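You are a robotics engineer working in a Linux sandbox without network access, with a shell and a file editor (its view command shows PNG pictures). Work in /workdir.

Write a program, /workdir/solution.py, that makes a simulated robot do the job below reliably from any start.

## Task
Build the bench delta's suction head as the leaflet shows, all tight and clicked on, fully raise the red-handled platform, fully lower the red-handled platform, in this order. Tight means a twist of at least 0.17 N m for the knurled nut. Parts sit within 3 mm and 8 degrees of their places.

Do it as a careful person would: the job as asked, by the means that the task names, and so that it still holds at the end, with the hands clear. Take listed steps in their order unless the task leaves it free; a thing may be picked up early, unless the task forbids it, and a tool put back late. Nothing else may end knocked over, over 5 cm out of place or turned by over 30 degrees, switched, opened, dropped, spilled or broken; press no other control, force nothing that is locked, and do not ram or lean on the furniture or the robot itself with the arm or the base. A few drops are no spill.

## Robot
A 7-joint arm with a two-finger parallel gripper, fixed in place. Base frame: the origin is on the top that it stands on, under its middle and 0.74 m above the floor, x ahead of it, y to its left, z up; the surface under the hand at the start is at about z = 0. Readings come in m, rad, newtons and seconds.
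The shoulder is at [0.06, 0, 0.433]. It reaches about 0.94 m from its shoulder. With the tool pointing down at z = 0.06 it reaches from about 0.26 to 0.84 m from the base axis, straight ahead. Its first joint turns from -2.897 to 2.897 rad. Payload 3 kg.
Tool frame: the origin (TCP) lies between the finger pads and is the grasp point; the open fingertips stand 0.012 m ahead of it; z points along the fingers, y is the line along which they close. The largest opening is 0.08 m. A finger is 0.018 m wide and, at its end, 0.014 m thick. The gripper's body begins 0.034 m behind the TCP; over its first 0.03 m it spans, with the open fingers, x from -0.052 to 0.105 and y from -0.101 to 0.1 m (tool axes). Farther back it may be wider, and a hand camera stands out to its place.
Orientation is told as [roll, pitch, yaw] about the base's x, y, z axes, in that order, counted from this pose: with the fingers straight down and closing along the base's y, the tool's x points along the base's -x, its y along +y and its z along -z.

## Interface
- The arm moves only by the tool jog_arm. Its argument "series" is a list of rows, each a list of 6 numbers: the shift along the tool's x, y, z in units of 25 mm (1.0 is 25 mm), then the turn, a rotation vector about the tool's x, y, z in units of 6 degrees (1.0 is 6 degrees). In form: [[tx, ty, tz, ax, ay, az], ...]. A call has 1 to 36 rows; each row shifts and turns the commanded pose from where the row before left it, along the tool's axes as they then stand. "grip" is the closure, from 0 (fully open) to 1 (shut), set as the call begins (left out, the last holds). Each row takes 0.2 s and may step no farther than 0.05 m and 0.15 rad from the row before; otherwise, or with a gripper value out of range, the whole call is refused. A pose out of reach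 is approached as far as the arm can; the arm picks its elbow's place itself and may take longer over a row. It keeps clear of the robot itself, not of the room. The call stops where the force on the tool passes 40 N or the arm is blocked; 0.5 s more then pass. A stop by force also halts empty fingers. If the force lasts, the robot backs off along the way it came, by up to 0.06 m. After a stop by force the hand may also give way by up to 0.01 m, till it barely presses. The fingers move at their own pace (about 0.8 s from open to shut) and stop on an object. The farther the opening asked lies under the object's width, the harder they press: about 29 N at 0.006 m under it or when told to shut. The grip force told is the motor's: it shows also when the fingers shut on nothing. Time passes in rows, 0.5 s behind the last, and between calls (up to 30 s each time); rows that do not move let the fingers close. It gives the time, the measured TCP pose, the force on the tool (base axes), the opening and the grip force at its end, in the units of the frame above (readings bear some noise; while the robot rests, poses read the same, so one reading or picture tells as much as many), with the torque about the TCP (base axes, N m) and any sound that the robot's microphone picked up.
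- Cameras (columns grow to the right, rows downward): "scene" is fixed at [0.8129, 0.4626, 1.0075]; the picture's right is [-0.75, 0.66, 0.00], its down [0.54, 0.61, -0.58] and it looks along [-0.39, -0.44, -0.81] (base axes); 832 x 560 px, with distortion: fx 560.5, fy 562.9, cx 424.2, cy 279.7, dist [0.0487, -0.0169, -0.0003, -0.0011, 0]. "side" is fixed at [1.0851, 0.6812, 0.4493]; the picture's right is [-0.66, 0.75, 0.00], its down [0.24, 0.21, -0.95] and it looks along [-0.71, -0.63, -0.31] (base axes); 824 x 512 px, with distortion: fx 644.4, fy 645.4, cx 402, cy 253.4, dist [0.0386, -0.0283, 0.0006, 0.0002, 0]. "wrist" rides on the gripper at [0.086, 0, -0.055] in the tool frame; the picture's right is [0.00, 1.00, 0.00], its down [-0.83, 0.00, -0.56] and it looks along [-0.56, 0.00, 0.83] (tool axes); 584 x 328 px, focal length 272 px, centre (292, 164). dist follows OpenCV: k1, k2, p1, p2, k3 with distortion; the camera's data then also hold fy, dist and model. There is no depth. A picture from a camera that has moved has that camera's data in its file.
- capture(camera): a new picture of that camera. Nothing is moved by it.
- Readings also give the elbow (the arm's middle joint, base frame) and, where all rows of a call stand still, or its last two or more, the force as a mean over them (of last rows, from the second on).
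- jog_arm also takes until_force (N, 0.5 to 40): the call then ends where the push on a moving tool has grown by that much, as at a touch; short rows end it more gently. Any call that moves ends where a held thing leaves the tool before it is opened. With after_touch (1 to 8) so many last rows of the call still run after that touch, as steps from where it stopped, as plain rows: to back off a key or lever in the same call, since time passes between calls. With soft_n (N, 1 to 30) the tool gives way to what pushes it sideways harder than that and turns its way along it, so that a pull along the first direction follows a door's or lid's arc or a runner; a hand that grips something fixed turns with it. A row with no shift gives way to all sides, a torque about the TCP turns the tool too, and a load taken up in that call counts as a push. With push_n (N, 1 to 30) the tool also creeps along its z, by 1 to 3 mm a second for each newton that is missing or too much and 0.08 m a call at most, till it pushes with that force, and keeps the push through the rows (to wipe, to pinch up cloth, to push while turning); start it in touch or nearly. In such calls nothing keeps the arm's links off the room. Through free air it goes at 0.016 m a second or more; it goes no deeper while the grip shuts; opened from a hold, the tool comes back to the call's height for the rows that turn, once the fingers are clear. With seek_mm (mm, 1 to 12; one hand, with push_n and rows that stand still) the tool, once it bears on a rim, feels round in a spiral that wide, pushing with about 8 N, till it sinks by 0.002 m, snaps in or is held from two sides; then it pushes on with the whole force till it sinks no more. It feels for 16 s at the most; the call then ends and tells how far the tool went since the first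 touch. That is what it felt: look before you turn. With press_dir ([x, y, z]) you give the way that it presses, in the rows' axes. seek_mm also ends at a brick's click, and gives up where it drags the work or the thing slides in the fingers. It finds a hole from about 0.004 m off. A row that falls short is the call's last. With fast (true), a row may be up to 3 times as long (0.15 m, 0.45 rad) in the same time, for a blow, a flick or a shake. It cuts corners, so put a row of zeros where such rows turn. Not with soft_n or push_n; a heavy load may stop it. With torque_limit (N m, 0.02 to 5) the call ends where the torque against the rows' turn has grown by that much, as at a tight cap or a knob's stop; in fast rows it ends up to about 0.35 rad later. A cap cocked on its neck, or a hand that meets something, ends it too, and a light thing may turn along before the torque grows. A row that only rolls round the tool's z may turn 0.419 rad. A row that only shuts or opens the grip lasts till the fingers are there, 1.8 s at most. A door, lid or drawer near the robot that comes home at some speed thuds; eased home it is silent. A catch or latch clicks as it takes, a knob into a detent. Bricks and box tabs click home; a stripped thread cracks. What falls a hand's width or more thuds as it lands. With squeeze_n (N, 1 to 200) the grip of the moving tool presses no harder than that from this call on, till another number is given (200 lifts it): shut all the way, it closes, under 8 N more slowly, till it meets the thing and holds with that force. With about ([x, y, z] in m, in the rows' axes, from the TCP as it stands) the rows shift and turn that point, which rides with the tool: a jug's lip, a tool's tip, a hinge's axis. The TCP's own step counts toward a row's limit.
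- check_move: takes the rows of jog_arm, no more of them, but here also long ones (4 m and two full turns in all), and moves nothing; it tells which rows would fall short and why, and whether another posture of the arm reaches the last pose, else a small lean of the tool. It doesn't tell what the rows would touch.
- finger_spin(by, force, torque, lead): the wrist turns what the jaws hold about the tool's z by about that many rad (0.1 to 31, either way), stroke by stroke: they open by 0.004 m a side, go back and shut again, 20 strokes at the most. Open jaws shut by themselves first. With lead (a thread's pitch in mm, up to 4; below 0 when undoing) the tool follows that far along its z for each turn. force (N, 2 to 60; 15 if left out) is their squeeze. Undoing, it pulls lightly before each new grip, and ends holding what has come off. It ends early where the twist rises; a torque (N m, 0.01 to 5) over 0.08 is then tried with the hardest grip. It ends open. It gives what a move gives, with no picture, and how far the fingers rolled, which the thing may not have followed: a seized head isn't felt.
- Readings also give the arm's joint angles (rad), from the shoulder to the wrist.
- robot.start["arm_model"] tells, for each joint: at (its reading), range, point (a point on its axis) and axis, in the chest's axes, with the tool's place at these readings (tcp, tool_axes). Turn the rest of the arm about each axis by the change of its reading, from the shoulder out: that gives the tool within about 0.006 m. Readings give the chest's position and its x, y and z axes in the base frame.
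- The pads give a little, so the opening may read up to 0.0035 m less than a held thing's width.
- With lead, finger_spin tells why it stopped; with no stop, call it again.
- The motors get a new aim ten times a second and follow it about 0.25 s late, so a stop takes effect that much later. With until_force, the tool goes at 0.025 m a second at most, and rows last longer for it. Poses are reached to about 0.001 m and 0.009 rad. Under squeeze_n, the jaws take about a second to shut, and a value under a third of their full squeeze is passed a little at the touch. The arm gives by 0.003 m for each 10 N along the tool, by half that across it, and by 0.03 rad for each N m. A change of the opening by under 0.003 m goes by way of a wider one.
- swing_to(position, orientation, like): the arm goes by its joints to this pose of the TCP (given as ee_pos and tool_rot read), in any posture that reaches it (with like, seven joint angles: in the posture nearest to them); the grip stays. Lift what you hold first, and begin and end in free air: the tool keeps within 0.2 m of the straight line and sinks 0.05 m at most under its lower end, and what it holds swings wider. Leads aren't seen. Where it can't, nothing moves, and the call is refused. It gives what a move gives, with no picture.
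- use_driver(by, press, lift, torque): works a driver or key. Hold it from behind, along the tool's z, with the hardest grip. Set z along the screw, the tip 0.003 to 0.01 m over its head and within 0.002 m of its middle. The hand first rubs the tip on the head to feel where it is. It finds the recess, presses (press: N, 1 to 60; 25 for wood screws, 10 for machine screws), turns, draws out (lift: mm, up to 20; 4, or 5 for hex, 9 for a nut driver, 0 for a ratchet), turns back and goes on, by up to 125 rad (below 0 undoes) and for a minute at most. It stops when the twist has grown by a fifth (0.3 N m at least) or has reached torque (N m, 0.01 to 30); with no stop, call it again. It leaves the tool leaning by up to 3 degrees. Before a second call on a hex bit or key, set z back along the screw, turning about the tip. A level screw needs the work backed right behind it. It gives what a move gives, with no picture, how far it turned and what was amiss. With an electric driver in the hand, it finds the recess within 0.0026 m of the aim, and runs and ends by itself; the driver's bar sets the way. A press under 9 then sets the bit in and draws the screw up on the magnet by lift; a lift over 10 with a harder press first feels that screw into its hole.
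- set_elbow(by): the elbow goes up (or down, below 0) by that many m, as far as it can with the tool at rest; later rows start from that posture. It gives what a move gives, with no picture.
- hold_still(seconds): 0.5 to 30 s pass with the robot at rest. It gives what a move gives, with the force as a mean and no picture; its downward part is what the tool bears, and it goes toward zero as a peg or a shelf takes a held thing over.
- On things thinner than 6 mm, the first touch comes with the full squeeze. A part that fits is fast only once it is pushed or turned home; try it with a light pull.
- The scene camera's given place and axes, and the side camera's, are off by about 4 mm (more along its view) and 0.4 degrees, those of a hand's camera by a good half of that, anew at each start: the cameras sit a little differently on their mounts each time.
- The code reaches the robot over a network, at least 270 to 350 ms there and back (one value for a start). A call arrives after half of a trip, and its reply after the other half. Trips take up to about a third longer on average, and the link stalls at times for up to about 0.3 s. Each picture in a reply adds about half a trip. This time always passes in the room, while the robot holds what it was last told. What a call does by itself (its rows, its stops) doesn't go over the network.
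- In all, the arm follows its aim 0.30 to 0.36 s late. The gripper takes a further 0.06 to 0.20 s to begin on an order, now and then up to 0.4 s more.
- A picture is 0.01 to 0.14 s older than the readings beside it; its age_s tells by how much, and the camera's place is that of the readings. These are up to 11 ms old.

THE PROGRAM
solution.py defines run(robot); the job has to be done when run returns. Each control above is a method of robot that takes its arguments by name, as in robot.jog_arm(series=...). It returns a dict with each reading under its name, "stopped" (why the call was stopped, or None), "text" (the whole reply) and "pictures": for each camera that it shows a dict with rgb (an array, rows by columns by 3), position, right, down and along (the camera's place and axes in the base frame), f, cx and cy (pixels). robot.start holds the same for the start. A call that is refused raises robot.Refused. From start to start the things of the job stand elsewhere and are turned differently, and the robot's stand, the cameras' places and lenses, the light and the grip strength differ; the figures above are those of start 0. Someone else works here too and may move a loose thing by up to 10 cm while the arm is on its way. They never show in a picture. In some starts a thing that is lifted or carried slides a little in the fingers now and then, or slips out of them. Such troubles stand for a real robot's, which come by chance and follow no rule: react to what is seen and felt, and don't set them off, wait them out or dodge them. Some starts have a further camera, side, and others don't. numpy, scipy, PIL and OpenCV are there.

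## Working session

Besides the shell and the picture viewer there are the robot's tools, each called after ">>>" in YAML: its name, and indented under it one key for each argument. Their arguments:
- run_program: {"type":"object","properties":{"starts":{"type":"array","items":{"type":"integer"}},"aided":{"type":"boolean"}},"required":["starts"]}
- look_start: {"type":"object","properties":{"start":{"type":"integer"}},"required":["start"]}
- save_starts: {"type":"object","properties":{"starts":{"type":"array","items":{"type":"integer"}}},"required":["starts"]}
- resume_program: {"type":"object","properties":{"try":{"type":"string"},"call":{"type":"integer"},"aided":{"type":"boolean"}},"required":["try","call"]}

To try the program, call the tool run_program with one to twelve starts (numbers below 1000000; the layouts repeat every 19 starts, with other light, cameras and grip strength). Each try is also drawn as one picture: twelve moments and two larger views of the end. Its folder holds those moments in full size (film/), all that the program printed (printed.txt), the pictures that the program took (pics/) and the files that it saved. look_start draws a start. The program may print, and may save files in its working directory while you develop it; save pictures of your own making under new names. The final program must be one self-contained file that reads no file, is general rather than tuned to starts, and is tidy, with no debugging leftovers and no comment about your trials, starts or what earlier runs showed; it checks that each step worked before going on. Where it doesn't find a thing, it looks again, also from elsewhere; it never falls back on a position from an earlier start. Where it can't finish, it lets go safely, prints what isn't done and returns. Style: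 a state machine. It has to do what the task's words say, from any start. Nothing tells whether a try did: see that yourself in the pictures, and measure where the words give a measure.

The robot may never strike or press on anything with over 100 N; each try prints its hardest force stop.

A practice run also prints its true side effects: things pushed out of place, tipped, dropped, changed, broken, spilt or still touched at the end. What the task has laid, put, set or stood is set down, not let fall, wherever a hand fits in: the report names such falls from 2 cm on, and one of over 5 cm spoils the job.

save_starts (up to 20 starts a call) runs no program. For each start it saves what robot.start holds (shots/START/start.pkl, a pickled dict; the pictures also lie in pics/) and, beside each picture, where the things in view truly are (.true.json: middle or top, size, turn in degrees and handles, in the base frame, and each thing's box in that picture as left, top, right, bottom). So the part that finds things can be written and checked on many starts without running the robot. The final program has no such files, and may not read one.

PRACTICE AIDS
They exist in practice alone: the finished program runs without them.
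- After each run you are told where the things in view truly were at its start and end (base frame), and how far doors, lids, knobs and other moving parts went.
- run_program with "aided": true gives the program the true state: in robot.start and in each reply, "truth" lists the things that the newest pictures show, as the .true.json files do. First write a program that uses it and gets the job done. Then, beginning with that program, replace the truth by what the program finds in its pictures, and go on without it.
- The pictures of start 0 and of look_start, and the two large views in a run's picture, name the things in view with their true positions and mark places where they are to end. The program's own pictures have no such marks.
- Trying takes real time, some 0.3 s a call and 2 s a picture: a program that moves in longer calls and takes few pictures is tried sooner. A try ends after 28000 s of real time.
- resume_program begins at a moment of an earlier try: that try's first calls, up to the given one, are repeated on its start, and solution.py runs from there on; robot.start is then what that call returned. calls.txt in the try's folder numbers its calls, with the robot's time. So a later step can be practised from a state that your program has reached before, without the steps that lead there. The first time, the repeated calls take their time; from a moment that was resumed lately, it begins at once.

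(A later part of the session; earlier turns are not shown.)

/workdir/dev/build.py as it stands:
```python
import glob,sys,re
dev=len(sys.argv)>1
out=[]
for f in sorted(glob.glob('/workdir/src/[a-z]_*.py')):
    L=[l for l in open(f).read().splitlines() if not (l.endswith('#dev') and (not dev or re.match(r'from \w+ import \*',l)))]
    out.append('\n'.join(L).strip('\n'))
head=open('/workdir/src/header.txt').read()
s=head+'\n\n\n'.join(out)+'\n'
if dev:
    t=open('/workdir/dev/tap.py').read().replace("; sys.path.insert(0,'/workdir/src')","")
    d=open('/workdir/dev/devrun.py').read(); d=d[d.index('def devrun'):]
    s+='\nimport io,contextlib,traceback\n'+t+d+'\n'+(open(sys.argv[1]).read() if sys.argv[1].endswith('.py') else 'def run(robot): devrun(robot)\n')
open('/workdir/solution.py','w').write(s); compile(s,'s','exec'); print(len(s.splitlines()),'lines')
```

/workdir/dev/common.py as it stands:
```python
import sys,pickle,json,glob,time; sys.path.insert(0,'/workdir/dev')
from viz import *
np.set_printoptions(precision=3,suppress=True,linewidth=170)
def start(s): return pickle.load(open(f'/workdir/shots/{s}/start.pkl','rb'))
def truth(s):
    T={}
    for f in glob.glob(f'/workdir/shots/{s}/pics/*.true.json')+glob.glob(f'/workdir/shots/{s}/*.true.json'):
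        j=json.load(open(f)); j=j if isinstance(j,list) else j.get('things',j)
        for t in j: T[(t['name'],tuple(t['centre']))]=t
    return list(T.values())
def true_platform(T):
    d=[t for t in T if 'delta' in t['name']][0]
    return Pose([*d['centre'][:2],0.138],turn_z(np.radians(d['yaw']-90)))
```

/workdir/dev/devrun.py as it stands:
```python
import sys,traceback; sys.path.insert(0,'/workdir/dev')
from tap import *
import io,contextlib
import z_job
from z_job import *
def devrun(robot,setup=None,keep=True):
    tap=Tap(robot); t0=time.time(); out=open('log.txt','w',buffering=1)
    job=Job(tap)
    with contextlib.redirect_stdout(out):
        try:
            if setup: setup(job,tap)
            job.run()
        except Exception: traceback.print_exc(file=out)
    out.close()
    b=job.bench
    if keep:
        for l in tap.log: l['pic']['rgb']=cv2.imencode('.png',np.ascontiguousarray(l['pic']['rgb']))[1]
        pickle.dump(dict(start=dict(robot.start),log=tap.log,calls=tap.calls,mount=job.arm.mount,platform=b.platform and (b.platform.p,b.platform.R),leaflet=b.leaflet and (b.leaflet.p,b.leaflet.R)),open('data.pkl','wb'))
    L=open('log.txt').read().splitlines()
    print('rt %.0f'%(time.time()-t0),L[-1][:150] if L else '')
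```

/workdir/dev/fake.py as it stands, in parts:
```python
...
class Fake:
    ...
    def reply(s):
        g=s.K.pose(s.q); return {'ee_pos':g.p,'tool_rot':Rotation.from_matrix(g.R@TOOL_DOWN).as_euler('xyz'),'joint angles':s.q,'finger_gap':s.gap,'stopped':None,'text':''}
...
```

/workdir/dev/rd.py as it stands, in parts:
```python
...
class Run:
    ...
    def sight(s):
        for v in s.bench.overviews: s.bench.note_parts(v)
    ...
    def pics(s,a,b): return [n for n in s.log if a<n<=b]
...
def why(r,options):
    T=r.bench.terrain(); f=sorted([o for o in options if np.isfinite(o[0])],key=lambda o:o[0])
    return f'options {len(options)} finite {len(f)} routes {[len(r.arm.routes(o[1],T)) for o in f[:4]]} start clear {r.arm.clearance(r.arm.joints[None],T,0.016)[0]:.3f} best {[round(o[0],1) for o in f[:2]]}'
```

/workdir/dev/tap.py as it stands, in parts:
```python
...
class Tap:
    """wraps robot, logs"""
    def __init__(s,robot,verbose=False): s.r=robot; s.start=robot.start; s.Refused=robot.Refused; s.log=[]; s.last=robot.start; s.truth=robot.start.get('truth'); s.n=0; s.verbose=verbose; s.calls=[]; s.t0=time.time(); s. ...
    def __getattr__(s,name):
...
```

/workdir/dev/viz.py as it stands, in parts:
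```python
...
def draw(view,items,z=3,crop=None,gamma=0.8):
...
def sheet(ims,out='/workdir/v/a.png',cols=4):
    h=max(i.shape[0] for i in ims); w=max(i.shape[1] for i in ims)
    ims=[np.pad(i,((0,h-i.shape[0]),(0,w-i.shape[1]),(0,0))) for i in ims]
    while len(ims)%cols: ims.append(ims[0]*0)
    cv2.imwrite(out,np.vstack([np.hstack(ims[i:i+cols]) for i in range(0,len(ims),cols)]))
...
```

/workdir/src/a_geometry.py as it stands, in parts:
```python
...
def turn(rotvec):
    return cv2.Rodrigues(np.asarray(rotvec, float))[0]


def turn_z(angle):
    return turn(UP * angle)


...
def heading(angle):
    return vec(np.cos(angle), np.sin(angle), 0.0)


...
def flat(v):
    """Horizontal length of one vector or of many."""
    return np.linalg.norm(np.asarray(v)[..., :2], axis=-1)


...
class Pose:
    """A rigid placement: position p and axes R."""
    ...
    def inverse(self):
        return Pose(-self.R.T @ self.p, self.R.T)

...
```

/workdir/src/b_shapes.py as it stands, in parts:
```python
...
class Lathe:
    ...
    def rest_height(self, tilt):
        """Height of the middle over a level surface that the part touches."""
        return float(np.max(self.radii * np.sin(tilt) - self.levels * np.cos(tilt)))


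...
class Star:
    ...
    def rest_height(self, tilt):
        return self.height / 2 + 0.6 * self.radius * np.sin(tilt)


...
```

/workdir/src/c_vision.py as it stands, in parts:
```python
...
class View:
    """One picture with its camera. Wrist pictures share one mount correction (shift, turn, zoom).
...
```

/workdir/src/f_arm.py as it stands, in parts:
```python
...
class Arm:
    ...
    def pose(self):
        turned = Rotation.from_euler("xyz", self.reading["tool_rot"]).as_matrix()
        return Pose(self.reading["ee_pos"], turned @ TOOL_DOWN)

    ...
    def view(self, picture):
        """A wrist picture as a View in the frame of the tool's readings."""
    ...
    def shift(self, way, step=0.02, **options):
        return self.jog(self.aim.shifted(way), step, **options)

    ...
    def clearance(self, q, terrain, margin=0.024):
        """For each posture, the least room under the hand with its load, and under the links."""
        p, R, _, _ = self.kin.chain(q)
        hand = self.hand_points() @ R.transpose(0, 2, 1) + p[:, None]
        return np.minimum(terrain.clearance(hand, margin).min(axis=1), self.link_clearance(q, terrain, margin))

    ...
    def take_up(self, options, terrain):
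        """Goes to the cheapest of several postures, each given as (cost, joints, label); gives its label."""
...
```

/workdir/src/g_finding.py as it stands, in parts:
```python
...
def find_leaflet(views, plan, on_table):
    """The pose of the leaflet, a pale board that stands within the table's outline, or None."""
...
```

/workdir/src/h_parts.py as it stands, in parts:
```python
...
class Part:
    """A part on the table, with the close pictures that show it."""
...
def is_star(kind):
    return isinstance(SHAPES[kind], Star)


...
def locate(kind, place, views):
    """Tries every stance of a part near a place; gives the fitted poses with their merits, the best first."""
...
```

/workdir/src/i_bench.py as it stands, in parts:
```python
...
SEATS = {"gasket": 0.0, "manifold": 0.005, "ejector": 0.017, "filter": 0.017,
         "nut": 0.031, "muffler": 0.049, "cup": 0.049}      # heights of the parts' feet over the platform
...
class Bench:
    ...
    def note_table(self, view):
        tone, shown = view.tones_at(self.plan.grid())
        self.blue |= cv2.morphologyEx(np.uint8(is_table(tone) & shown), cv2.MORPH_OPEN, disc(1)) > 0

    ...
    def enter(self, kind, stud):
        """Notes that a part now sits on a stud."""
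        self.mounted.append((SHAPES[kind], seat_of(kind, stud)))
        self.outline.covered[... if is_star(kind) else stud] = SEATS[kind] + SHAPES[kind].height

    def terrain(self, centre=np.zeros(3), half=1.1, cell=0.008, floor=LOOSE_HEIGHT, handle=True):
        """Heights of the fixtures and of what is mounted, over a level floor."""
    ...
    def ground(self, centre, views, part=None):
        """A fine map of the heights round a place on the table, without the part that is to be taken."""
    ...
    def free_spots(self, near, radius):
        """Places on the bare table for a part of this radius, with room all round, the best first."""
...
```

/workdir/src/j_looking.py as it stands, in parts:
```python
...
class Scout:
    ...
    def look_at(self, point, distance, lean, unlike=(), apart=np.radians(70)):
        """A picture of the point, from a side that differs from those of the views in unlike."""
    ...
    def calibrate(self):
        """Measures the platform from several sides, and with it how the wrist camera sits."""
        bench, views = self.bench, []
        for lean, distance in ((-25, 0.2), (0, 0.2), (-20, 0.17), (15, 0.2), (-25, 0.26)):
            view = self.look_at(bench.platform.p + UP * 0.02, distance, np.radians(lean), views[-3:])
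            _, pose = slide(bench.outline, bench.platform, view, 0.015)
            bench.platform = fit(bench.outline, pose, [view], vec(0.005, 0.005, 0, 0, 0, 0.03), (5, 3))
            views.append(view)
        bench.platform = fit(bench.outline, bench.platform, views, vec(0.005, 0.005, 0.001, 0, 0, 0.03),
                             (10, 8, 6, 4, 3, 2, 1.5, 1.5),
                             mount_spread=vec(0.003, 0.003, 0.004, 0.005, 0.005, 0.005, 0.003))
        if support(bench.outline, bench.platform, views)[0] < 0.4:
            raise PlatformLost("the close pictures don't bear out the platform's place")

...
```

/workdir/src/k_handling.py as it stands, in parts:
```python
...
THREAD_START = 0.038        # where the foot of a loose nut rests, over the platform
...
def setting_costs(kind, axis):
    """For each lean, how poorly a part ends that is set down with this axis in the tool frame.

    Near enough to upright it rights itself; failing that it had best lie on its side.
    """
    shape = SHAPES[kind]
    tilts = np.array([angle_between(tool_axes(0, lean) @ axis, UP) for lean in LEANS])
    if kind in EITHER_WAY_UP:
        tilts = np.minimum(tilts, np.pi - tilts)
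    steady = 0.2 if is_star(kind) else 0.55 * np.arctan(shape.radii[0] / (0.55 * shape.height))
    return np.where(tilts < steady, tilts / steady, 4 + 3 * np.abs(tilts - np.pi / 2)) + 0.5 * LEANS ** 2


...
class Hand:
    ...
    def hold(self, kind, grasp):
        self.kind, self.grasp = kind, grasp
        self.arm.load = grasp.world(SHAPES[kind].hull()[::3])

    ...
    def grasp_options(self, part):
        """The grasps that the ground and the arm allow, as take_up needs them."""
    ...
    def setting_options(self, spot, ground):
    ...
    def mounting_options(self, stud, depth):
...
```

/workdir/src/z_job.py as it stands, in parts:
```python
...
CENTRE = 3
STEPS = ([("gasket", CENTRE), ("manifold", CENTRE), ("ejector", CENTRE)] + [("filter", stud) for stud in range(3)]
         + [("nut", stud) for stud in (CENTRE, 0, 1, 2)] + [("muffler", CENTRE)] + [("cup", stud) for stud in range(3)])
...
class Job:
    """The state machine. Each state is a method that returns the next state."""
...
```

```bash
cd /workdir/dev && cat > t41.py <<'E'
from fake import *
from z_job import *
import j_looking,k_handling
j_looking.note=k_handling.note=lambda *a:None
rng=np.random.default_rng(int(sys.argv[1]))
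KEY={'gasket':'gasket','manifold':'manifold','ejector':'ejector','filter':'filter','nut':'nut','muffler':'muffler','cup':'cup'}
for n in range(int(sys.argv[1]),int(sys.argv[2])):
    r=Fake(n); j=Job(r); arm,b,h,sc=j.arm,j.bench,j.hand,j.scout
    P=r.start['pictures']; V=[View(P[c]) for c in ('scene','side') if c in P]+[arm.view(P['wrist'])]
    for v in V: b.note_table(v)
    b.platform=true_platform(truth(n)); b.leaflet=find_leaflet(V,b.plan,b.on_table); b.surveyed=True
    s=f'{n} '; T=truth(n); t0=time.time()
    b.ground=lambda c,v,p=None: b.terrain(c,0.2,0.002,floor=0.0)
    for kind,stud in STEPS:
        sh=SHAPES[kind]; c=[t for t in T if kind in t['name']]; p=np.array(c[rng.integers(len(c))]['centre'])
        for _ in range(100):
            q=p+heading(rng.uniform(0,7))*rng.uniform(0.05,0.1); fx=b.terrain(floor=0.0)
            if fx.clearance(q*vec(1,1,0),round(sh.radius+0.016,3))>=0 and b.plan.at(b.on_table,q): break
        lying=not is_star(kind) and rng.random()<0.3
        R=turn_z(rng.uniform(0,7))@(turn(vec(np.pi/2,0,0)) if lying else np.eye(3)); q[2]=sh.rest_height(np.pi/2*lying)+0.008*is_star(kind)
        part=Part(kind,Pose(q,R),[]); st='look'; r.gap=0.04; arm.reading=r.reply()
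        try:
            a=sc.look_at(q,0.22,np.radians(-22)); sc.look_at(q,0.16,0,[a]); st='grasp'
            O=h.grasp_options(part); tool,w,op=arm.take_up(O,b.terrain()); arm.jog(tool); r.gap=w-0.001; arm.reading=r.reply(); h.hold(kind,tool.inverse()@part.pose); arm.shift(UP*0.025)
            lean=round(np.degrees(np.arcsin(-tool.R[2,0]))); k=r.n
            if lying:
                st='set'; spot=next(b.free_spots(arm.pose.p,sh.radius)); sc.look_at(spot,0.26,np.radians(-22)); arm.take_up(h.setting_options(spot,b.ground(spot,[])),b.terrain()); s+=f' {kind[0]}L{min(o[0] for o in O):.0f}'
            else:
                st='mount%d'%lean; depth=STUD_LENGTH-(THREAD_START if kind=='nut' else SEATS[kind])
                arm.take_up(h.mounting_options(stud,depth),b.terrain()); s+=f' {kind[0]}{r.n-k}'+(f'({lean})' if lean else '')
        except NoWay: s+=f' [{kind} {"L"*lying} {st} {q[:2].round(2)} d{flat(q-b.platform.p):.2f}]'
        arm.load=arm.load[:0]; b.enter(kind,stud)
    print(s,round(time.time()-t0),flush=True)
E
(python t41.py 0 10 > /tmp/a.txt & python t41.py 10 19 > /tmp/b.txt; wait); cat /tmp/a.txt /tmp/b.txt
```

```text
0  g1 m1 e1(25) fL1 f2 f3 n1 n1 n2 n3 mL2 c1 cL4 cL4 32
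1  g1 m2 e3 f1 f3 f1 n3 nL1 n2 n1 m2 cL4 c2 c2 24
2  g1 m2 eL1 f2(20) f3 fL1 n2 n2 n3 n1 m2 c2 cL4 c2 29
3  g2 m2 e2 f2 f2 f3(15) n2 nL2 n1 n2(20) m2 c2 c1 c2 30
4  g1 m2 e1 fL1 f2 f1 n2 n2 nL1 n2(-45) m1 cL4 c2 cL4 35
5  g2 m2 e1 f2 f2 f1 n1 n1 n2 nL2 mL2 c1 cL5 cL4 31
6  g2 m2 e2 f2 fL1 fL1 n2 nL2 n2 n2 m3 c2 c2 c2 30
7  g2 m2 eL1 fL6 fL1 f2 nL1 n1 n3 n1 m1 c1 cL4 c2 33
8  g2 m2 eL1 f2 fL1 f2 n1 n1 nL2 n1 mL2 c1 c2 c2 31
9  g3 m3 eL1 f1 f3 f2 n2(-10) n1 n2 n2 m3 c1 cL5 c3 33
10  g1 m2 e1 f2 f2 f1 nL2 nL1 nL1 n1 m2 c2 c2 c2 41
11  g2 m2 e2 f1(25) f2 f1 n1 n2 n2 n2 mL5 c2 c2 cL5 29
12  g2 m3 e1 fL1 f1 fL2 nL1 [nut L grasp [ 0.77 -0.51] d0.45] n2(-5) n1 m1(-5) [cup L set [ 0.52 -0.56] d0.32] c2(20) [cup  grasp [ 0.63 -0.67] d0.47] 90
13  g2 m2 e2 fL1 fL1 fL1 n2 n2 n2 n2 mL2 cL4 c2 c2 30
14  g2 m2 e2 fL5 f2 f2 n2 n2(15) n2 nL1 m2 c2 c2 cL4 30
15  g1 m1 e2 f2 f3 f2 n2(5) n1 n3 n1 m1 c2 c3(-5) cL4 32
16  g2 m2 e1 f2 fL1 f3 n2 n1 nL2 n2 mL2 c1 c2 c2 32
17  g2 m1 eL3 fL1 f2 f1 n2 n2(15) nL2 nL1 m2 c2(10) c2 c2 36
18  g1 m1 e2 f1 fL1 f1 n1 n1 nL6 n2(-5) mL2 c1 c2 c2 22
```

```bash
cd /workdir && sed -i 's/else 0.55 \* np.arctan/else 0.65 * np.arctan/' src/k_handling.py && cd dev && cat > t42.py <<'E'
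from rd import *
from data import crop
r=Run('018_start24'); r.sight(); V=[r.view(n) for n in r.pics(0,100)[::-1][:3]]
f=locate('cup',vec(0.235,0.375,0.012),V)
for m,p in f[:4]: print(round(m,2),p.p,round(np.degrees(p.tilt)))
print([ (t['name'],t['centre'],t.get('size')) for t in truth(24) if 'cup' in t['name']])
sheet([draw(v,[(SHAPES['cup'],f[0][1])],4,(300,300)) for v in V],cols=3)
P=Part('cup',f[0][1],V); O=r.hand.grasp_options(P); print(why(r,O))
E
python t42.py
```

```text
0.62 [0.2397 0.3687 0.0118] 85
0.36 [0.2413 0.3676 0.0163] 35
0.33 [0.2465 0.3638 0.0215] 0
0.33 [0.2465 0.3638 0.0215] 0
[('small suction cup', [0.355, 0.221, 0.022], [0.03, 0.029, 0.028]), ('small suction cup', [0.243, 0.248, 0.022], [0.03, 0.029, 0.028]), ('small suction cup', [0.24, 0.369, 0.013], [0.03, 0.029, 0.028])]
options 35 finite 35 routes [13, 13, 13, 13] start clear 0.222 best [5.8, 5.9]
```

View /workdir/v/a.png

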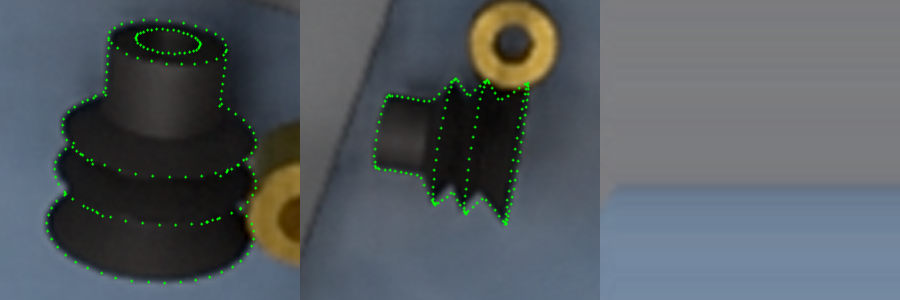

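```bash
cd /workdir && sed -i 's/s.limit=4200/s.limit=5400/' dev/tap.py && python dev/build.py dev && python -m pyflakes solution.py 2>/dev/null | head
```

```text
2089 lines
```

>>> run_program:
  starts: [21,24,25,26,28,30,31,32,33,34,36,37]
  aided: true

```text
start 21: the program ran to its end; ended at 2147 s after 619 calls; force stops 0; side effects: none; picture: runs/022_start21/film.png
truly, at the start (base frame, m): bench delta middle [0.31, -0.185, 0.035], turned 90.0 degrees; star gasket middle [0.387, -0.482, 0.023], turned 80.0 degrees; star manifold middle [0.254, -0.458, 0.026], turned 80.0 degrees; brass filter middle [0.24, 0.238, 0.007], turned 46.0 degrees; brass filter middle [0.24, 0.178, 0.008], turned -15.0 degrees; brass filter middle [0.464, -0.088, 0.007], turned 146.0 degrees; blue ejector middle [0.435, -0.018, 0.015], turned -14.0 degrees; knurled nut middle [0.265, 0.007, 0.015], turned -28.0 degrees; knurled nut middle [0.212, 0.0, 0.015], turned -171.0 degrees; knurled nut middle [0.319, 0.219, 0.007], turned 107.0 degrees; knurled nut middle [0.496, -0.029, 0.007], turned 8.0 degrees; small suction cup middle [0.354, 0.094, 0.022], turned -84.0 degrees; small suction cup middle [0.377, 0.215, 0.014], turned -124.0 degrees; small suction cup middle [0.342, 0.028, 0.022], turned 154.0 degrees; white muffler middle [0.431, 0.178, 0.011], turned 36.0 degrees; red-handled platform middle [0.323, -0.185, 0.137], slid to 0.0001 (shut 0.0, open 0.06)
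truly, at the end (base frame, m): bench delta middle [0.31, -0.185, 0.035], turned 90.0 degrees; star gasket middle [0.316, -0.173, 0.14], turned -30.0 degrees; star manifold middle [0.317, -0.173, 0.149], turned -30.0 degrees; brass filter middle [0.335, -0.14, 0.162], turned -51.0 degrees; brass filter middle [0.335, -0.23, 0.162], turned 112.0 degrees; brass filter middle [0.257, -0.185, 0.162], turned 100.0 degrees; blue ejector middle [0.309, -0.185, 0.162], turned 47.0 degrees; knurled nut middle [0.258, -0.185, 0.175], turned -16.0 degrees; knurled nut middle [0.336, -0.23, 0.175], turned 111.0 degrees; knurled nut middle [0.336, -0.14, 0.175], turned 167.0 degrees; knurled nut middle [0.31, -0.185, 0.175], turned -72.0 degrees; small suction cup middle [0.258, -0.185, 0.201], turned 21.0 degrees; small suction cup middle [0.336, -0.14, 0.201], turned -126.0 degrees; small suction cup middle [0.336, -0.23, 0.201], turned 123.0 degrees; white muffler middle [0.31, -0.185, 0.198], turned 80.0 degrees; red-handled platform middle [0.323, -0.185, 0.137], slid to -0.0 (shut 0.0, open 0.06)
truly, parts that move: red-handled platform slides from 0 (shut) to 60 (open) mm: 0.1 at the start, -0 to 60 on the way, -0 at the end
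rt 4270 The job is done.

start 24: the program ran to its end; ended at 2248 s after 637 calls; force stops 0; side effects: none; picture: runs/022_start24/film.png
truly, at the start (base frame, m): bench delta middle [0.456, 0.053, 0.035], turned 135.0 degrees; star gasket middle [0.712, -0.051, 0.023], turned 144.0 degrees; star manifold middle [0.633, -0.16, 0.026], turned 144.0 degrees; brass filter middle [0.22, 0.355, 0.007], turned 40.0 degrees; brass filter middle [0.225, 0.124, 0.008], turned -49.0 degrees; brass filter middle [0.21, 0.46, 0.007], turned 78.0 degrees; blue ejector middle [0.392, 0.398, 0.007], turned 152.0 degrees; knurled nut middle [0.502, 0.264, 0.007], turned -19.0 degrees; knurled nut middle [0.312, 0.152, 0.015], turned 68.0 degrees; knurled nut middle [0.317, 0.335, 0.015], turned -76.0 degrees; knurled nut middle [0.42, 0.354, 0.007], turned -166.0 degrees; small suction cup middle [0.355, 0.221, 0.022], turned -1.0 degrees; small suction cup middle [0.243, 0.248, 0.022], turned 128.0 degrees; small suction cup middle [0.24, 0.369, 0.013], turned -136.0 degrees; white muffler middle [0.201, 0.288, 0.019], turned -38.0 degrees; red-handled platform middle [0.465, 0.063, 0.137], slid to 0.0001 (shut 0.0, open 0.06)
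truly, at the end (base frame, m): bench delta middle [0.455, 0.054, 0.035], turned 136.0 degrees; star gasket middle [0.452, 0.067, 0.14], turned 16.0 degrees; star manifold middle [0.452, 0.068, 0.149], turned 16.0 degrees; brass filter middle [0.442, 0.105, 0.162], turned 24.0 degrees; brass filter middle [0.506, 0.041, 0.162], turned 128.0 degrees; brass filter middle [0.419, 0.018, 0.162], turned 81.0 degrees; blue ejector middle [0.456, 0.054, 0.162], turned 53.0 degrees; knurled nut middle [0.419, 0.017, 0.175], turned 54.0 degrees; knurled nut middle [0.506, 0.042, 0.175], turned 65.0 degrees; knurled nut middle [0.441, 0.105, 0.175], turned -101.0 degrees; knurled nut middle [0.455, 0.054, 0.175], turned 175.0 degrees; small suction cup middle [0.419, 0.017, 0.201], turned -16.0 degrees; small suction cup middle [0.441, 0.105, 0.201], turned 81.0 degrees; small suction cup middle [0.506, 0.042, 0.201], turned -133.0 degrees; white muffler middle [0.455, 0.054, 0.198], turned 8.0 degrees; red-handled platform middle [0.465, 0.064, 0.137], slid to -0.0 (shut 0.0, open 0.06)
truly, parts that move: red-handled platform slides from 0 (shut) to 60 (open) mm: 0.1 at the start, -0 to 59.9 on the way, -0 at the end
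rt 4661 The job is done.

start 25: the program ran to its end; ended at 2316 s after 601 calls; force stops 0; side effects: none; picture: runs/022_start25/film.png
truly, at the start (base frame, m): bench delta middle [0.45, 0.366, 0.035], turned 79.0 degrees; star gasket middle [0.692, 0.396, 0.023], turned 174.0 degrees; star manifold middle [0.763, 0.246, 0.014], turned -133.0 degrees; brass filter middle [0.036, 0.359, 0.007], turned -178.0 degrees; brass filter middle [0.187, 0.474, 0.007], turned 114.0 degrees; brass filter middle [0.029, 0.395, 0.007], turned -165.0 degrees; blue ejector middle [0.25, 0.365, 0.015], turned 102.0 degrees; knurled nut middle [0.185, 0.233, 0.015], turned -103.0 degrees; knurled nut middle [0.258, 0.304, 0.015], turned -17.0 degrees; knurled nut middle [0.273, 0.466, 0.011], turned 123.0 degrees; knurled nut middle [0.129, 0.455, 0.015], turned -130.0 degrees; small suction cup middle [0.136, 0.266, 0.022], turned 113.0 degrees; small suction cup middle [0.203, 0.418, 0.022], turned -60.0 degrees; small suction cup middle [0.035, 0.267, 0.014], turned 138.0 degrees; white muffler middle [0.233, 0.196, 0.008], turned 5.0 degrees; red-handled platform middle [0.463, 0.363, 0.137], slid to 0.0004 (shut 0.0, open 0.06)
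truly, at the end (base frame, m): bench delta middle [0.45, 0.365, 0.035], turned 79.0 degrees; star gasket middle [0.454, 0.352, 0.14], turned -161.0 degrees; star manifold middle [0.453, 0.353, 0.149], turned -161.0 degrees; brass filter middle [0.399, 0.376, 0.162], turned 169.0 degrees; brass filter middle [0.466, 0.316, 0.162], turned 73.0 degrees; brass filter middle [0.484, 0.404, 0.162], turned 161.0 degrees; blue ejector middle [0.449, 0.365, 0.162], turned 106.0 degrees; knurled nut middle [0.484, 0.404, 0.175], turned -163.0 degrees; knurled nut middle [0.45, 0.365, 0.175], turned 11.0 degrees; knurled nut middle [0.467, 0.316, 0.175], turned 70.0 degrees; knurled nut middle [0.399, 0.376, 0.175], turned -123.0 degrees; small suction cup middle [0.399, 0.376, 0.201], turned 57.0 degrees; small suction cup middle [0.467, 0.316, 0.201], turned -131.0 degrees; small suction cup middle [0.484, 0.404, 0.201], turned 53.0 degrees; white muffler middle [0.45, 0.365, 0.198], turned -41.0 degrees; red-handled platform middle [0.463, 0.363, 0.137], slid to -0.0 (shut 0.0, open 0.06)
truly, parts that move: red-handled platform slides from 0 (shut) to 60 (open) mm: 0.4 at the start, 0 to 60 on the way, -0 at the end
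rt 4608 The job is done.

start 26: the program ran to its end; ended at 2495 s after 748 calls; force stops 0; side effects: none; picture: runs/022_start26/film.png
truly, at the start (base frame, m): bench delta middle [0.315, 0.195, 0.035], turned 135.0 degrees; star gasket middle [0.587, 0.07, 0.023], turned 130.0 degrees; star manifold middle [0.483, -0.017, 0.026], turned 130.0 degrees; brass filter middle [0.008, 0.34, 0.008], turned 129.0 degrees; brass filter middle [0.138, 0.354, 0.015], turned 134.0 degrees; brass filter middle [0.385, 0.368, 0.007], turned -171.0 degrees; blue ejector middle [0.046, 0.539, 0.007], turned 16.0 degrees; knurled nut middle [0.342, 0.43, 0.007], turned -133.0 degrees; knurled nut middle [0.228, 0.547, 0.007], turned 111.0 degrees; knurled nut middle [0.194, 0.432, 0.015], turned -19.0 degrees; knurled nut middle [0.157, 0.585, 0.007], turned 1.0 degrees; small suction cup middle [-0.001, 0.474, 0.014], turned -90.0 degrees; small suction cup middle [0.075, 0.589, 0.014], turned -174.0 degrees; small suction cup middle [0.113, 0.307, 0.022], turned -107.0 degrees; white muffler middle [0.247, 0.494, 0.011], turned -157.0 degrees; red-handled platform middle [0.324, 0.204, 0.137], slid to 0.0001 (shut 0.0, open 0.06)
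truly, at the end (base frame, m): bench delta middle [0.315, 0.195, 0.035], turned 135.0 degrees; star gasket middle [0.305, 0.185, 0.14], turned 135.0 degrees; star manifold middle [0.305, 0.185, 0.149], turned 135.0 degrees; brass filter middle [0.277, 0.158, 0.162], turned -67.0 degrees; brass filter middle [0.3, 0.244, 0.162], turned 117.0 degrees; brass filter middle [0.365, 0.182, 0.162], turned 159.0 degrees; blue ejector middle [0.314, 0.195, 0.162], turned 31.0 degrees; knurled nut middle [0.315, 0.195, 0.175], turned -113.0 degrees; knurled nut middle [0.278, 0.158, 0.175], turned 5.0 degrees; knurled nut middle [0.365, 0.181, 0.175], turned -83.0 degrees; knurled nut middle [0.301, 0.245, 0.175], turned -28.0 degrees; small suction cup middle [0.301, 0.245, 0.201], turned -104.0 degrees; small suction cup middle [0.365, 0.181, 0.201], turned 85.0 degrees; small suction cup middle [0.278, 0.158, 0.201], turned -107.0 degrees; white muffler middle [0.315, 0.195, 0.198], turned -173.0 degrees; red-handled platform middle [0.324, 0.204, 0.137], slid to -0.0 (shut 0.0, open 0.06)
truly, parts that move: red-handled platform slides from 0 (shut) to 60 (open) mm: 0.1 at the start, 0 to 59.8 on the way, -0 at the end
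rt 4690 The job is done.

start 28: the program ran to its end; ended at 3015 s after 935 calls; force stops 0; side effects: none; picture: runs/022_start28/film.png
truly, at the start (base frame, m): bench delta middle [0.26, -0.185, 0.035], turned 90.0 degrees; star gasket middle [0.327, -0.431, 0.023], turned 103.0 degrees; star manifold middle [0.195, -0.461, 0.026], turned 103.0 degrees; brass filter middle [0.284, 0.203, 0.007], turned -8.0 degrees; brass filter middle [0.454, -0.192, 0.007], turned -3.0 degrees; brass filter middle [0.354, 0.144, 0.015], turned 0.0 degrees; blue ejector middle [0.416, 0.077, 0.015], turned -104.0 degrees; knurled nut middle [0.154, 0.235, 0.007], turned 94.0 degrees; knurled nut middle [0.478, 0.011, 0.007], turned -11.0 degrees; knurled nut middle [0.441, -0.134, 0.007], turned 33.0 degrees; knurled nut middle [0.282, 0.099, 0.015], turned -177.0 degrees; small suction cup middle [0.24, 0.124, 0.022], turned -5.0 degrees; small suction cup middle [0.259, 0.023, 0.022], turned -87.0 degrees; small suction cup middle [0.317, 0.027, 0.022], turned 37.0 degrees; white muffler middle [0.391, 0.246, 0.011], turned -138.0 degrees; red-handled platform middle [0.273, -0.185, 0.137], slid to 0.0001 (shut 0.0, open 0.06)
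truly, at the end (base frame, m): bench delta middle [0.26, -0.185, 0.035], turned 90.0 degrees; star gasket middle [0.266, -0.197, 0.141], turned -150.0 degrees; star manifold middle [0.266, -0.196, 0.149], turned -150.0 degrees; brass filter middle [0.208, -0.184, 0.162], turned 81.0 degrees; brass filter middle [0.286, -0.23, 0.162], turned -93.0 degrees; brass filter middle [0.287, -0.139, 0.162], turned -153.0 degrees; blue ejector middle [0.26, -0.184, 0.162], turned 44.0 degrees; knurled nut middle [0.154, 0.235, 0.007], turned 94.0 degrees; knurled nut middle [0.208, -0.185, 0.175], turned -127.0 degrees; knurled nut middle [0.286, -0.14, 0.175], turned 2.0 degrees; knurled nut middle [0.26, -0.185, 0.175], turned 78.0 degrees; small suction cup middle [0.24, 0.124, 0.022], turned -5.0 degrees; small suction cup middle [0.259, 0.023, 0.022], turned -87.0 degrees; small suction cup middle [0.317, 0.027, 0.022], turned 37.0 degrees; white muffler middle [0.391, 0.246, 0.011], turned -138.0 degrees; red-handled platform middle [0.273, -0.185, 0.137], slid to 0.0 (shut 0.0, open 0.06)
truly, parts that move: red-handled platform slides from 0 (shut) to 60 (open) mm: 0.1 at the start, -0 to 2 on the way, 0 at the end
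rt 5012 Not done: mount a nut, mount a muffler, mount a cup, mount a cup, mount a cup, raise the platform, lower the platform

start 30: the program ran to its end; ended at 3028 s after 964 calls; force stops 0; side effects: none; picture: runs/022_start30/film.png
truly, at the start (base frame, m): bench delta middle [0.527, -0.017, 0.035], turned 135.0 degrees; star gasket middle [0.758, -0.146, 0.023], turned 139.0 degrees; star manifold middle [0.699, -0.297, 0.014], turned -47.0 degrees; brass filter middle [0.244, 0.271, 0.007], turned -21.0 degrees; brass filter middle [0.634, 0.128, 0.007], turned 171.0 degrees; brass filter middle [0.363, 0.37, 0.007], turned 38.0 degrees; blue ejector middle [0.56, 0.163, 0.007], turned -141.0 degrees; knurled nut middle [0.478, 0.26, 0.011], turned -146.0 degrees; knurled nut middle [0.27, 0.346, 0.007], turned 88.0 degrees; knurled nut middle [0.533, 0.238, 0.007], turned -71.0 degrees; knurled nut middle [0.221, 0.206, 0.007], turned 30.0 degrees; small suction cup middle [0.163, 0.197, 0.014], turned -59.0 degrees; small suction cup middle [0.303, 0.109, 0.022], turned 5.0 degrees; small suction cup middle [0.433, 0.354, 0.014], turned 74.0 degrees; white muffler middle [0.385, 0.124, 0.019], turned -100.0 degrees; red-handled platform middle [0.536, -0.008, 0.137], slid to 0.0001 (shut 0.0, open 0.06)
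truly, at the end (base frame, m): bench delta middle [0.527, -0.017, 0.035], turned 135.0 degrees; star gasket middle [0.517, -0.027, 0.141], turned 134.0 degrees; star manifold middle [0.539, -0.021, 0.149], turned -105.0 degrees; brass filter middle [0.577, -0.031, 0.162], turned -67.0 degrees; brass filter middle [0.513, 0.033, 0.162], turned 126.0 degrees; brass filter middle [0.49, -0.054, 0.162], turned 22.0 degrees; blue ejector middle [0.527, -0.018, 0.162], turned -115.0 degrees; knurled nut middle [0.478, 0.26, 0.011], turned -146.0 degrees; knurled nut middle [0.527, -0.017, 0.175], turned 76.0 degrees; knurled nut middle [0.513, 0.033, 0.175], turned -119.0 degrees; knurled nut middle [0.49, -0.054, 0.175], turned -144.0 degrees; small suction cup middle [0.163, 0.197, 0.014], turned -59.0 degrees; small suction cup middle [0.303, 0.109, 0.022], turned 5.0 degrees; small suction cup middle [0.433, 0.354, 0.014], turned 74.0 degrees; white muffler middle [0.385, 0.124, 0.019], turned -100.0 degrees; red-handled platform middle [0.536, -0.008, 0.137], slid to -0.0 (shut 0.0, open 0.06)
truly, parts that move: red-handled platform slides from 0 (shut) to 60 (open) mm: 0.1 at the start, 0 to 0.2 on the way, -0 at the end
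rt 4895 Not done: mount a nut, mount a muffler, mount a cup, mount a cup, mount a cup, raise the platform, lower the platform

start 31: the program ran to its end; ended at 1762 s after 454 calls; force stops 0; side effects: none; picture: runs/022_start31/film.png
truly, at the start (base frame, m): bench delta middle [0.392, -0.265, 0.035], turned -45.0 degrees; star gasket middle [0.172, -0.174, 0.023], turned -44.0 degrees; star manifold middle [0.287, -0.063, 0.014], turned 48.0 degrees; brass filter middle [0.252, -0.343, 0.007], turned 48.0 degrees; brass filter middle [0.618, -0.447, 0.015], turned -119.0 degrees; brass filter middle [0.327, -0.461, 0.007], turned -3.0 degrees; blue ejector middle [0.638, -0.488, 0.015], turned -65.0 degrees; knurled nut middle [0.582, -0.479, 0.015], turned 39.0 degrees; knurled nut middle [0.36, -0.513, 0.007], turned 103.0 degrees; knurled nut middle [0.748, -0.413, 0.007], turned -54.0 degrees; knurled nut middle [0.695, -0.537, 0.007], turned -75.0 degrees; small suction cup middle [0.581, -0.646, 0.014], turned -118.0 degrees; small suction cup middle [0.472, -0.591, 0.014], turned 64.0 degrees; small suction cup middle [0.596, -0.541, 0.022], turned -113.0 degrees; white muffler middle [0.504, -0.634, 0.011], turned -103.0 degrees; red-handled platform middle [0.383, -0.275, 0.137], slid to 0.0001 (shut 0.0, open 0.06)
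truly, at the end (base frame, m): bench delta middle [0.392, -0.266, 0.035], turned -45.0 degrees; star gasket middle [0.402, -0.256, 0.14], turned -46.0 degrees; star manifold middle [0.402, -0.256, 0.149], turned -45.0 degrees; brass filter middle [0.343, -0.252, 0.162], turned 18.0 degrees; brass filter middle [0.405, -0.316, 0.162], turned -148.0 degrees; brass filter middle [0.429, -0.23, 0.162], turned -3.0 degrees; blue ejector middle [0.392, -0.266, 0.162], turned -21.0 degrees; knurled nut middle [0.429, -0.229, 0.175], turned 24.0 degrees; knurled nut middle [0.392, -0.266, 0.175], turned 122.0 degrees; knurled nut middle [0.342, -0.252, 0.175], turned 126.0 degrees; knurled nut middle [0.405, -0.316, 0.175], turned 108.0 degrees; small suction cup middle [0.405, -0.316, 0.201], turned 92.0 degrees; small suction cup middle [0.342, -0.252, 0.201], turned 20.0 degrees; small suction cup middle [0.429, -0.229, 0.201], turned -143.0 degrees; white muffler middle [0.392, -0.266, 0.198], turned -103.0 degrees; red-handled platform middle [0.383, -0.275, 0.137], slid to -0.0 (shut 0.0, open 0.06)
truly, parts that move: red-handled platform slides from 0 (shut) to 60 (open) mm: 0.1 at the start, -0 to 60 on the way, -0 at the end
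rt 3765 The job is done.

start 32: the program ran to its end; ended at 1850 s after 459 calls; force stops 0; side effects: none; picture: runs/022_start32/film.png
truly, at the start (base frame, m): bench delta middle [0.096, -0.452, 0.035], turned 50.0 degrees; star gasket middle [-0.08, -0.65, 0.023], turned 52.0 degrees; star manifold middle [-0.187, -0.567, 0.026], turned 52.0 degrees; brass filter middle [0.397, -0.178, 0.007], turned 13.0 degrees; brass filter middle [0.303, -0.254, 0.015], turned 76.0 degrees; brass filter middle [0.345, -0.286, 0.015], turned -135.0 degrees; blue ejector middle [0.308, -0.421, 0.007], turned 178.0 degrees; knurled nut middle [0.274, -0.038, 0.007], turned 23.0 degrees; knurled nut middle [0.349, -0.372, 0.007], turned 167.0 degrees; knurled nut middle [0.164, -0.29, 0.007], turned -81.0 degrees; knurled nut middle [0.277, -0.313, 0.015], turned 33.0 degrees; small suction cup middle [0.336, -0.201, 0.022], turned 63.0 degrees; small suction cup middle [0.455, -0.187, 0.014], turned -42.0 degrees; small suction cup middle [0.352, -0.124, 0.014], turned 76.0 degrees; white muffler middle [0.323, -0.334, 0.019], turned -160.0 degrees; red-handled platform middle [0.106, -0.46, 0.137], slid to 0.0004 (shut 0.0, open 0.06)
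truly, at the end (base frame, m): bench delta middle [0.096, -0.451, 0.035], turned 50.0 degrees; star gasket middle [0.086, -0.443, 0.14], turned 50.0 degrees; star manifold middle [0.085, -0.443, 0.149], turned 50.0 degrees; brass filter middle [0.087, -0.502, 0.162], turned -27.0 degrees; brass filter middle [0.056, -0.417, 0.162], turned 50.0 degrees; brass filter middle [0.145, -0.433, 0.162], turned -169.0 degrees; blue ejector middle [0.096, -0.451, 0.162], turned 122.0 degrees; knurled nut middle [0.087, -0.502, 0.175], turned -171.0 degrees; knurled nut middle [0.096, -0.451, 0.175], turned 20.0 degrees; knurled nut middle [0.056, -0.418, 0.175], turned -47.0 degrees; knurled nut middle [0.144, -0.433, 0.175], turned -86.0 degrees; small suction cup middle [0.056, -0.418, 0.201], turned 24.0 degrees; small suction cup middle [0.087, -0.502, 0.201], turned -157.0 degrees; small suction cup middle [0.144, -0.433, 0.201], turned 53.0 degrees; white muffler middle [0.096, -0.451, 0.198], turned 173.0 degrees; red-handled platform middle [0.106, -0.459, 0.137], slid to -0.0 (shut 0.0, open 0.06)
truly, parts that move: red-handled platform slides from 0 (shut) to 60 (open) mm: 0.4 at the start, -0 to 60 on the way, -0 at the end
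rt 4382 The job is done.

start 33: the program ran to its end; ended at 1833 s after 477 calls; force stops 0; side effects: none; picture: runs/022_start33/film.png
truly, at the start (base frame, m): bench delta middle [0.435, 0.31, 0.035], turned -180.0 degrees; star gasket middle [0.702, 0.411, 0.023], turned -175.0 degrees; star manifold middle [0.715, 0.277, 0.026], turned -175.0 degrees; brass filter middle [0.433, 0.482, 0.007], turned 8.0 degrees; brass filter middle [0.173, 0.303, 0.015], turned -17.0 degrees; brass filter middle [0.123, 0.333, 0.015], turned 84.0 degrees; blue ejector middle [0.078, 0.424, 0.015], turned -71.0 degrees; knurled nut middle [0.075, 0.277, 0.015], turned -167.0 degrees; knurled nut middle [0.209, 0.489, 0.007], turned 0.0 degrees; knurled nut middle [0.387, 0.47, 0.007], turned 50.0 degrees; knurled nut middle [0.212, 0.437, 0.015], turned 85.0 degrees; small suction cup middle [0.013, 0.297, 0.014], turned -52.0 degrees; small suction cup middle [0.08, 0.363, 0.022], turned 14.0 degrees; small suction cup middle [0.024, 0.399, 0.014], turned 179.0 degrees; white muffler middle [0.238, 0.309, 0.019], turned 110.0 degrees; red-handled platform middle [0.435, 0.323, 0.137], slid to 0.0001 (shut 0.0, open 0.06)
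truly, at the end (base frame, m): bench delta middle [0.435, 0.31, 0.035], turned -180.0 degrees; star gasket middle [0.434, 0.296, 0.14], turned -180.0 degrees; star manifold middle [0.434, 0.296, 0.149], turned -180.0 degrees; brass filter middle [0.479, 0.337, 0.162], turned -67.0 degrees; brass filter middle [0.435, 0.259, 0.162], turned -91.0 degrees; brass filter middle [0.39, 0.336, 0.162], turned 66.0 degrees; blue ejector middle [0.435, 0.31, 0.162], turned -52.0 degrees; knurled nut middle [0.435, 0.31, 0.175], turned 62.0 degrees; knurled nut middle [0.435, 0.258, 0.175], turned -43.0 degrees; knurled nut middle [0.389, 0.336, 0.175], turned 149.0 degrees; knurled nut middle [0.48, 0.336, 0.175], turned 67.0 degrees; small suction cup middle [0.435, 0.258, 0.201], turned 172.0 degrees; small suction cup middle [0.48, 0.336, 0.201], turned -42.0 degrees; small suction cup middle [0.389, 0.336, 0.201], turned 180.0 degrees; white muffler middle [0.435, 0.31, 0.198], turned 94.0 degrees; red-handled platform middle [0.435, 0.323, 0.137], slid to -0.0 (shut 0.0, open 0.06)
truly, parts that move: red-handled platform slides from 0 (shut) to 60 (open) mm: 0.1 at the start, 0 to 59.9 on the way, -0 at the end
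rt 4020 The job is done.

start 34: the program ran to its end; ended at 572 s after 228 calls; force stops 0; side effects: none; picture: runs/022_start34/film.png
truly, at the start (base frame, m): bench delta middle [0.31, -0.185, 0.035], turned 90.0 degrees; star gasket middle [0.378, -0.452, 0.023], turned 96.0 degrees; star manifold middle [0.26, -0.542, 0.014], turned 8.0 degrees; brass filter middle [0.431, 0.045, 0.015], turned -22.0 degrees; brass filter middle [0.172, 0.142, 0.007], turned 13.0 degrees; brass filter middle [0.189, 0.238, 0.007], turned 161.0 degrees; blue ejector middle [0.364, 0.166, 0.015], turned 3.0 degrees; knurled nut middle [0.504, 0.079, 0.007], turned 79.0 degrees; knurled nut middle [0.507, 0.175, 0.007], turned -179.0 degrees; knurled nut middle [0.493, 0.017, 0.007], turned 134.0 degrees; knurled nut middle [0.277, 0.155, 0.015], turned 86.0 degrees; small suction cup middle [0.296, 0.018, 0.022], turned -158.0 degrees; small suction cup middle [0.371, 0.031, 0.022], turned -164.0 degrees; small suction cup middle [0.463, -0.097, 0.014], turned 105.0 degrees; white muffler middle [0.432, 0.207, 0.011], turned 97.0 degrees; red-handled platform middle [0.323, -0.185, 0.137], slid to 0.0001 (shut 0.0, open 0.06)
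truly, at the end (base frame, m): bench delta middle [0.31, -0.185, 0.035], turned 90.0 degrees; star gasket middle [0.317, -0.174, 0.141], turned -30.0 degrees; star manifold middle [0.317, -0.174, 0.149], turned -30.0 degrees; brass filter middle [0.336, -0.14, 0.162], turned -68.0 degrees; brass filter middle [0.172, 0.142, 0.007], turned 13.0 degrees; brass filter middle [0.258, -0.185, 0.162], turned 10.0 degrees; blue ejector middle [0.309, -0.185, 0.162], turned -12.0 degrees; knurled nut middle [0.504, 0.079, 0.007], turned 79.0 degrees; knurled nut middle [0.507, 0.175, 0.007], turned -179.0 degrees; knurled nut middle [0.493, 0.017, 0.007], turned 134.0 degrees; knurled nut middle [0.277, 0.155, 0.015], turned 86.0 degrees; small suction cup middle [0.296, 0.018, 0.022], turned -158.0 degrees; small suction cup middle [0.371, 0.031, 0.022], turned -164.0 degrees; small suction cup middle [0.463, -0.097, 0.014], turned 105.0 degrees; white muffler middle [0.432, 0.207, 0.011], turned 97.0 degrees; red-handled platform middle [0.323, -0.185, 0.137], slid to -0.0 (shut 0.0, open 0.06)
truly, parts that move: red-handled platform slides from 0 (shut) to 60 (open) mm: 0.1 at the start, -0 to 0.1 on the way, -0 at the end
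rt 844 Not done: mount a filter, mount a nut, mount a nut, mount a nut, mount a nut, mount a muffler, mount a cup, mount a cup, mount a cup, raise the platfo

start 36: the program ran to its end; ended at 2111 s after 505 calls; force stops 0; side effects: none; picture: runs/022_start36/film.png
truly, at the start (base frame, m): bench delta middle [0.053, -0.385, 0.035], turned 45.0 degrees; star gasket middle [-0.084, -0.615, 0.023], turned 62.0 degrees; star manifold middle [-0.203, -0.55, 0.026], turned 62.0 degrees; brass filter middle [0.247, -0.405, 0.007], turned -124.0 degrees; brass filter middle [0.24, -0.458, 0.007], turned -157.0 degrees; brass filter middle [0.364, -0.117, 0.007], turned -81.0 degrees; blue ejector middle [0.267, -0.025, 0.007], turned 33.0 degrees; knurled nut middle [0.303, -0.398, 0.007], turned -150.0 degrees; knurled nut middle [0.356, -0.223, 0.015], turned 88.0 degrees; knurled nut middle [0.227, -0.308, 0.015], turned -66.0 degrees; knurled nut middle [0.412, -0.311, 0.007], turned -143.0 degrees; small suction cup middle [0.211, -0.179, 0.022], turned -114.0 degrees; small suction cup middle [0.468, -0.221, 0.014], turned -130.0 degrees; small suction cup middle [0.246, -0.249, 0.022], turned 75.0 degrees; white muffler middle [0.41, -0.145, 0.011], turned -156.0 degrees; red-handled platform middle [0.062, -0.395, 0.137], slid to 0.0001 (shut 0.0, open 0.06)
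truly, at the end (base frame, m): bench delta middle [0.054, -0.385, 0.035], turned 45.0 degrees; star gasket middle [0.067, -0.382, 0.14], turned -75.0 degrees; star manifold middle [0.068, -0.381, 0.149], turned -75.0 degrees; brass filter middle [0.018, -0.349, 0.162], turned -49.0 degrees; brass filter middle [0.042, -0.435, 0.162], turned -113.0 degrees; brass filter middle [0.104, -0.371, 0.162], turned -95.0 degrees; blue ejector middle [0.053, -0.385, 0.162], turned 158.0 degrees; knurled nut middle [0.054, -0.385, 0.175], turned 107.0 degrees; knurled nut middle [0.041, -0.435, 0.175], turned -45.0 degrees; knurled nut middle [0.017, -0.348, 0.175], turned -53.0 degrees; knurled nut middle [0.104, -0.371, 0.175], turned 89.0 degrees; small suction cup middle [0.017, -0.348, 0.201], turned 51.0 degrees; small suction cup middle [0.041, -0.435, 0.201], turned 142.0 degrees; small suction cup middle [0.104, -0.371, 0.201], turned 14.0 degrees; white muffler middle [0.054, -0.385, 0.198], turned 133.0 degrees; red-handled platform middle [0.064, -0.394, 0.137], slid to -0.0 (shut 0.0, open 0.06)
truly, parts that move: red-handled platform slides from 0 (shut) to 60 (open) mm: 0.1 at the start, -0 to 60 on the way, -0 at the end
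rt 4645 The job is done.

start 37: the program ran to its end; ended at 3006 s after 944 calls; force stops 1, the hardest at 56 N; side effects: none; picture: runs/022_start37/film.png
truly, at the start (base frame, m): bench delta middle [0.36, -0.185, 0.035], turned 90.0 degrees; star gasket middle [0.43, -0.474, 0.023], turned 85.0 degrees; star manifold middle [0.296, -0.461, 0.026], turned 85.0 degrees; brass filter middle [0.374, 0.08, 0.015], turned -146.0 degrees; brass filter middle [0.412, 0.085, 0.015], turned 136.0 degrees; brass filter middle [0.55, 0.042, 0.007], turned 78.0 degrees; blue ejector middle [0.369, 0.12, 0.015], turned 84.0 degrees; knurled nut middle [0.491, 0.18, 0.01], turned 168.0 degrees; knurled nut middle [0.558, 0.091, 0.007], turned -154.0 degrees; knurled nut middle [0.519, -0.158, 0.007], turned 102.0 degrees; knurled nut middle [0.533, -0.099, 0.007], turned -124.0 degrees; small suction cup middle [0.415, 0.257, 0.014], turned -141.0 degrees; small suction cup middle [0.528, 0.238, 0.014], turned -104.0 degrees; small suction cup middle [0.334, 0.234, 0.014], turned 148.0 degrees; white muffler middle [0.436, 0.132, 0.019], turned 21.0 degrees; red-handled platform middle [0.373, -0.185, 0.137], slid to 0.0001 (shut 0.0, open 0.06)
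truly, at the end (base frame, m): bench delta middle [0.36, -0.185, 0.035], turned 90.0 degrees; star gasket middle [0.367, -0.174, 0.141], turned -30.0 degrees; star manifold middle [0.367, -0.174, 0.149], turned -30.0 degrees; brass filter middle [0.385, -0.14, 0.162], turned 137.0 degrees; brass filter middle [0.308, -0.185, 0.162], turned -171.0 degrees; brass filter middle [0.385, -0.23, 0.162], turned 50.0 degrees; blue ejector middle [0.359, -0.185, 0.162], turned 58.0 degrees; knurled nut middle [0.492, 0.183, 0.008], turned 163.0 degrees; knurled nut middle [0.36, -0.185, 0.176], turned -166.0 degrees; knurled nut middle [0.308, -0.185, 0.176], turned -158.0 degrees; knurled nut middle [0.386, -0.14, 0.176], turned -33.0 degrees; small suction cup middle [0.415, 0.257, 0.014], turned -141.0 degrees; small suction cup middle [0.528, 0.238, 0.014], turned -104.0 degrees; small suction cup middle [0.334, 0.234, 0.014], turned 148.0 degrees; white muffler middle [0.441, 0.135, 0.019], turned 21.0 degrees; red-handled platform middle [0.373, -0.185, 0.137], slid to 0.0001 (shut 0.0, open 0.06)
truly, parts that move: red-handled platform slides from 0 (shut) to 60 (open) mm: 0.1 at the start, -0 to 1.3 on the way, 0.1 at the end
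rt 5014 Not done: mount a nut, mount a muffler, mount a cup, mount a cup, mount a cup, raise the platform, lower the platform
```

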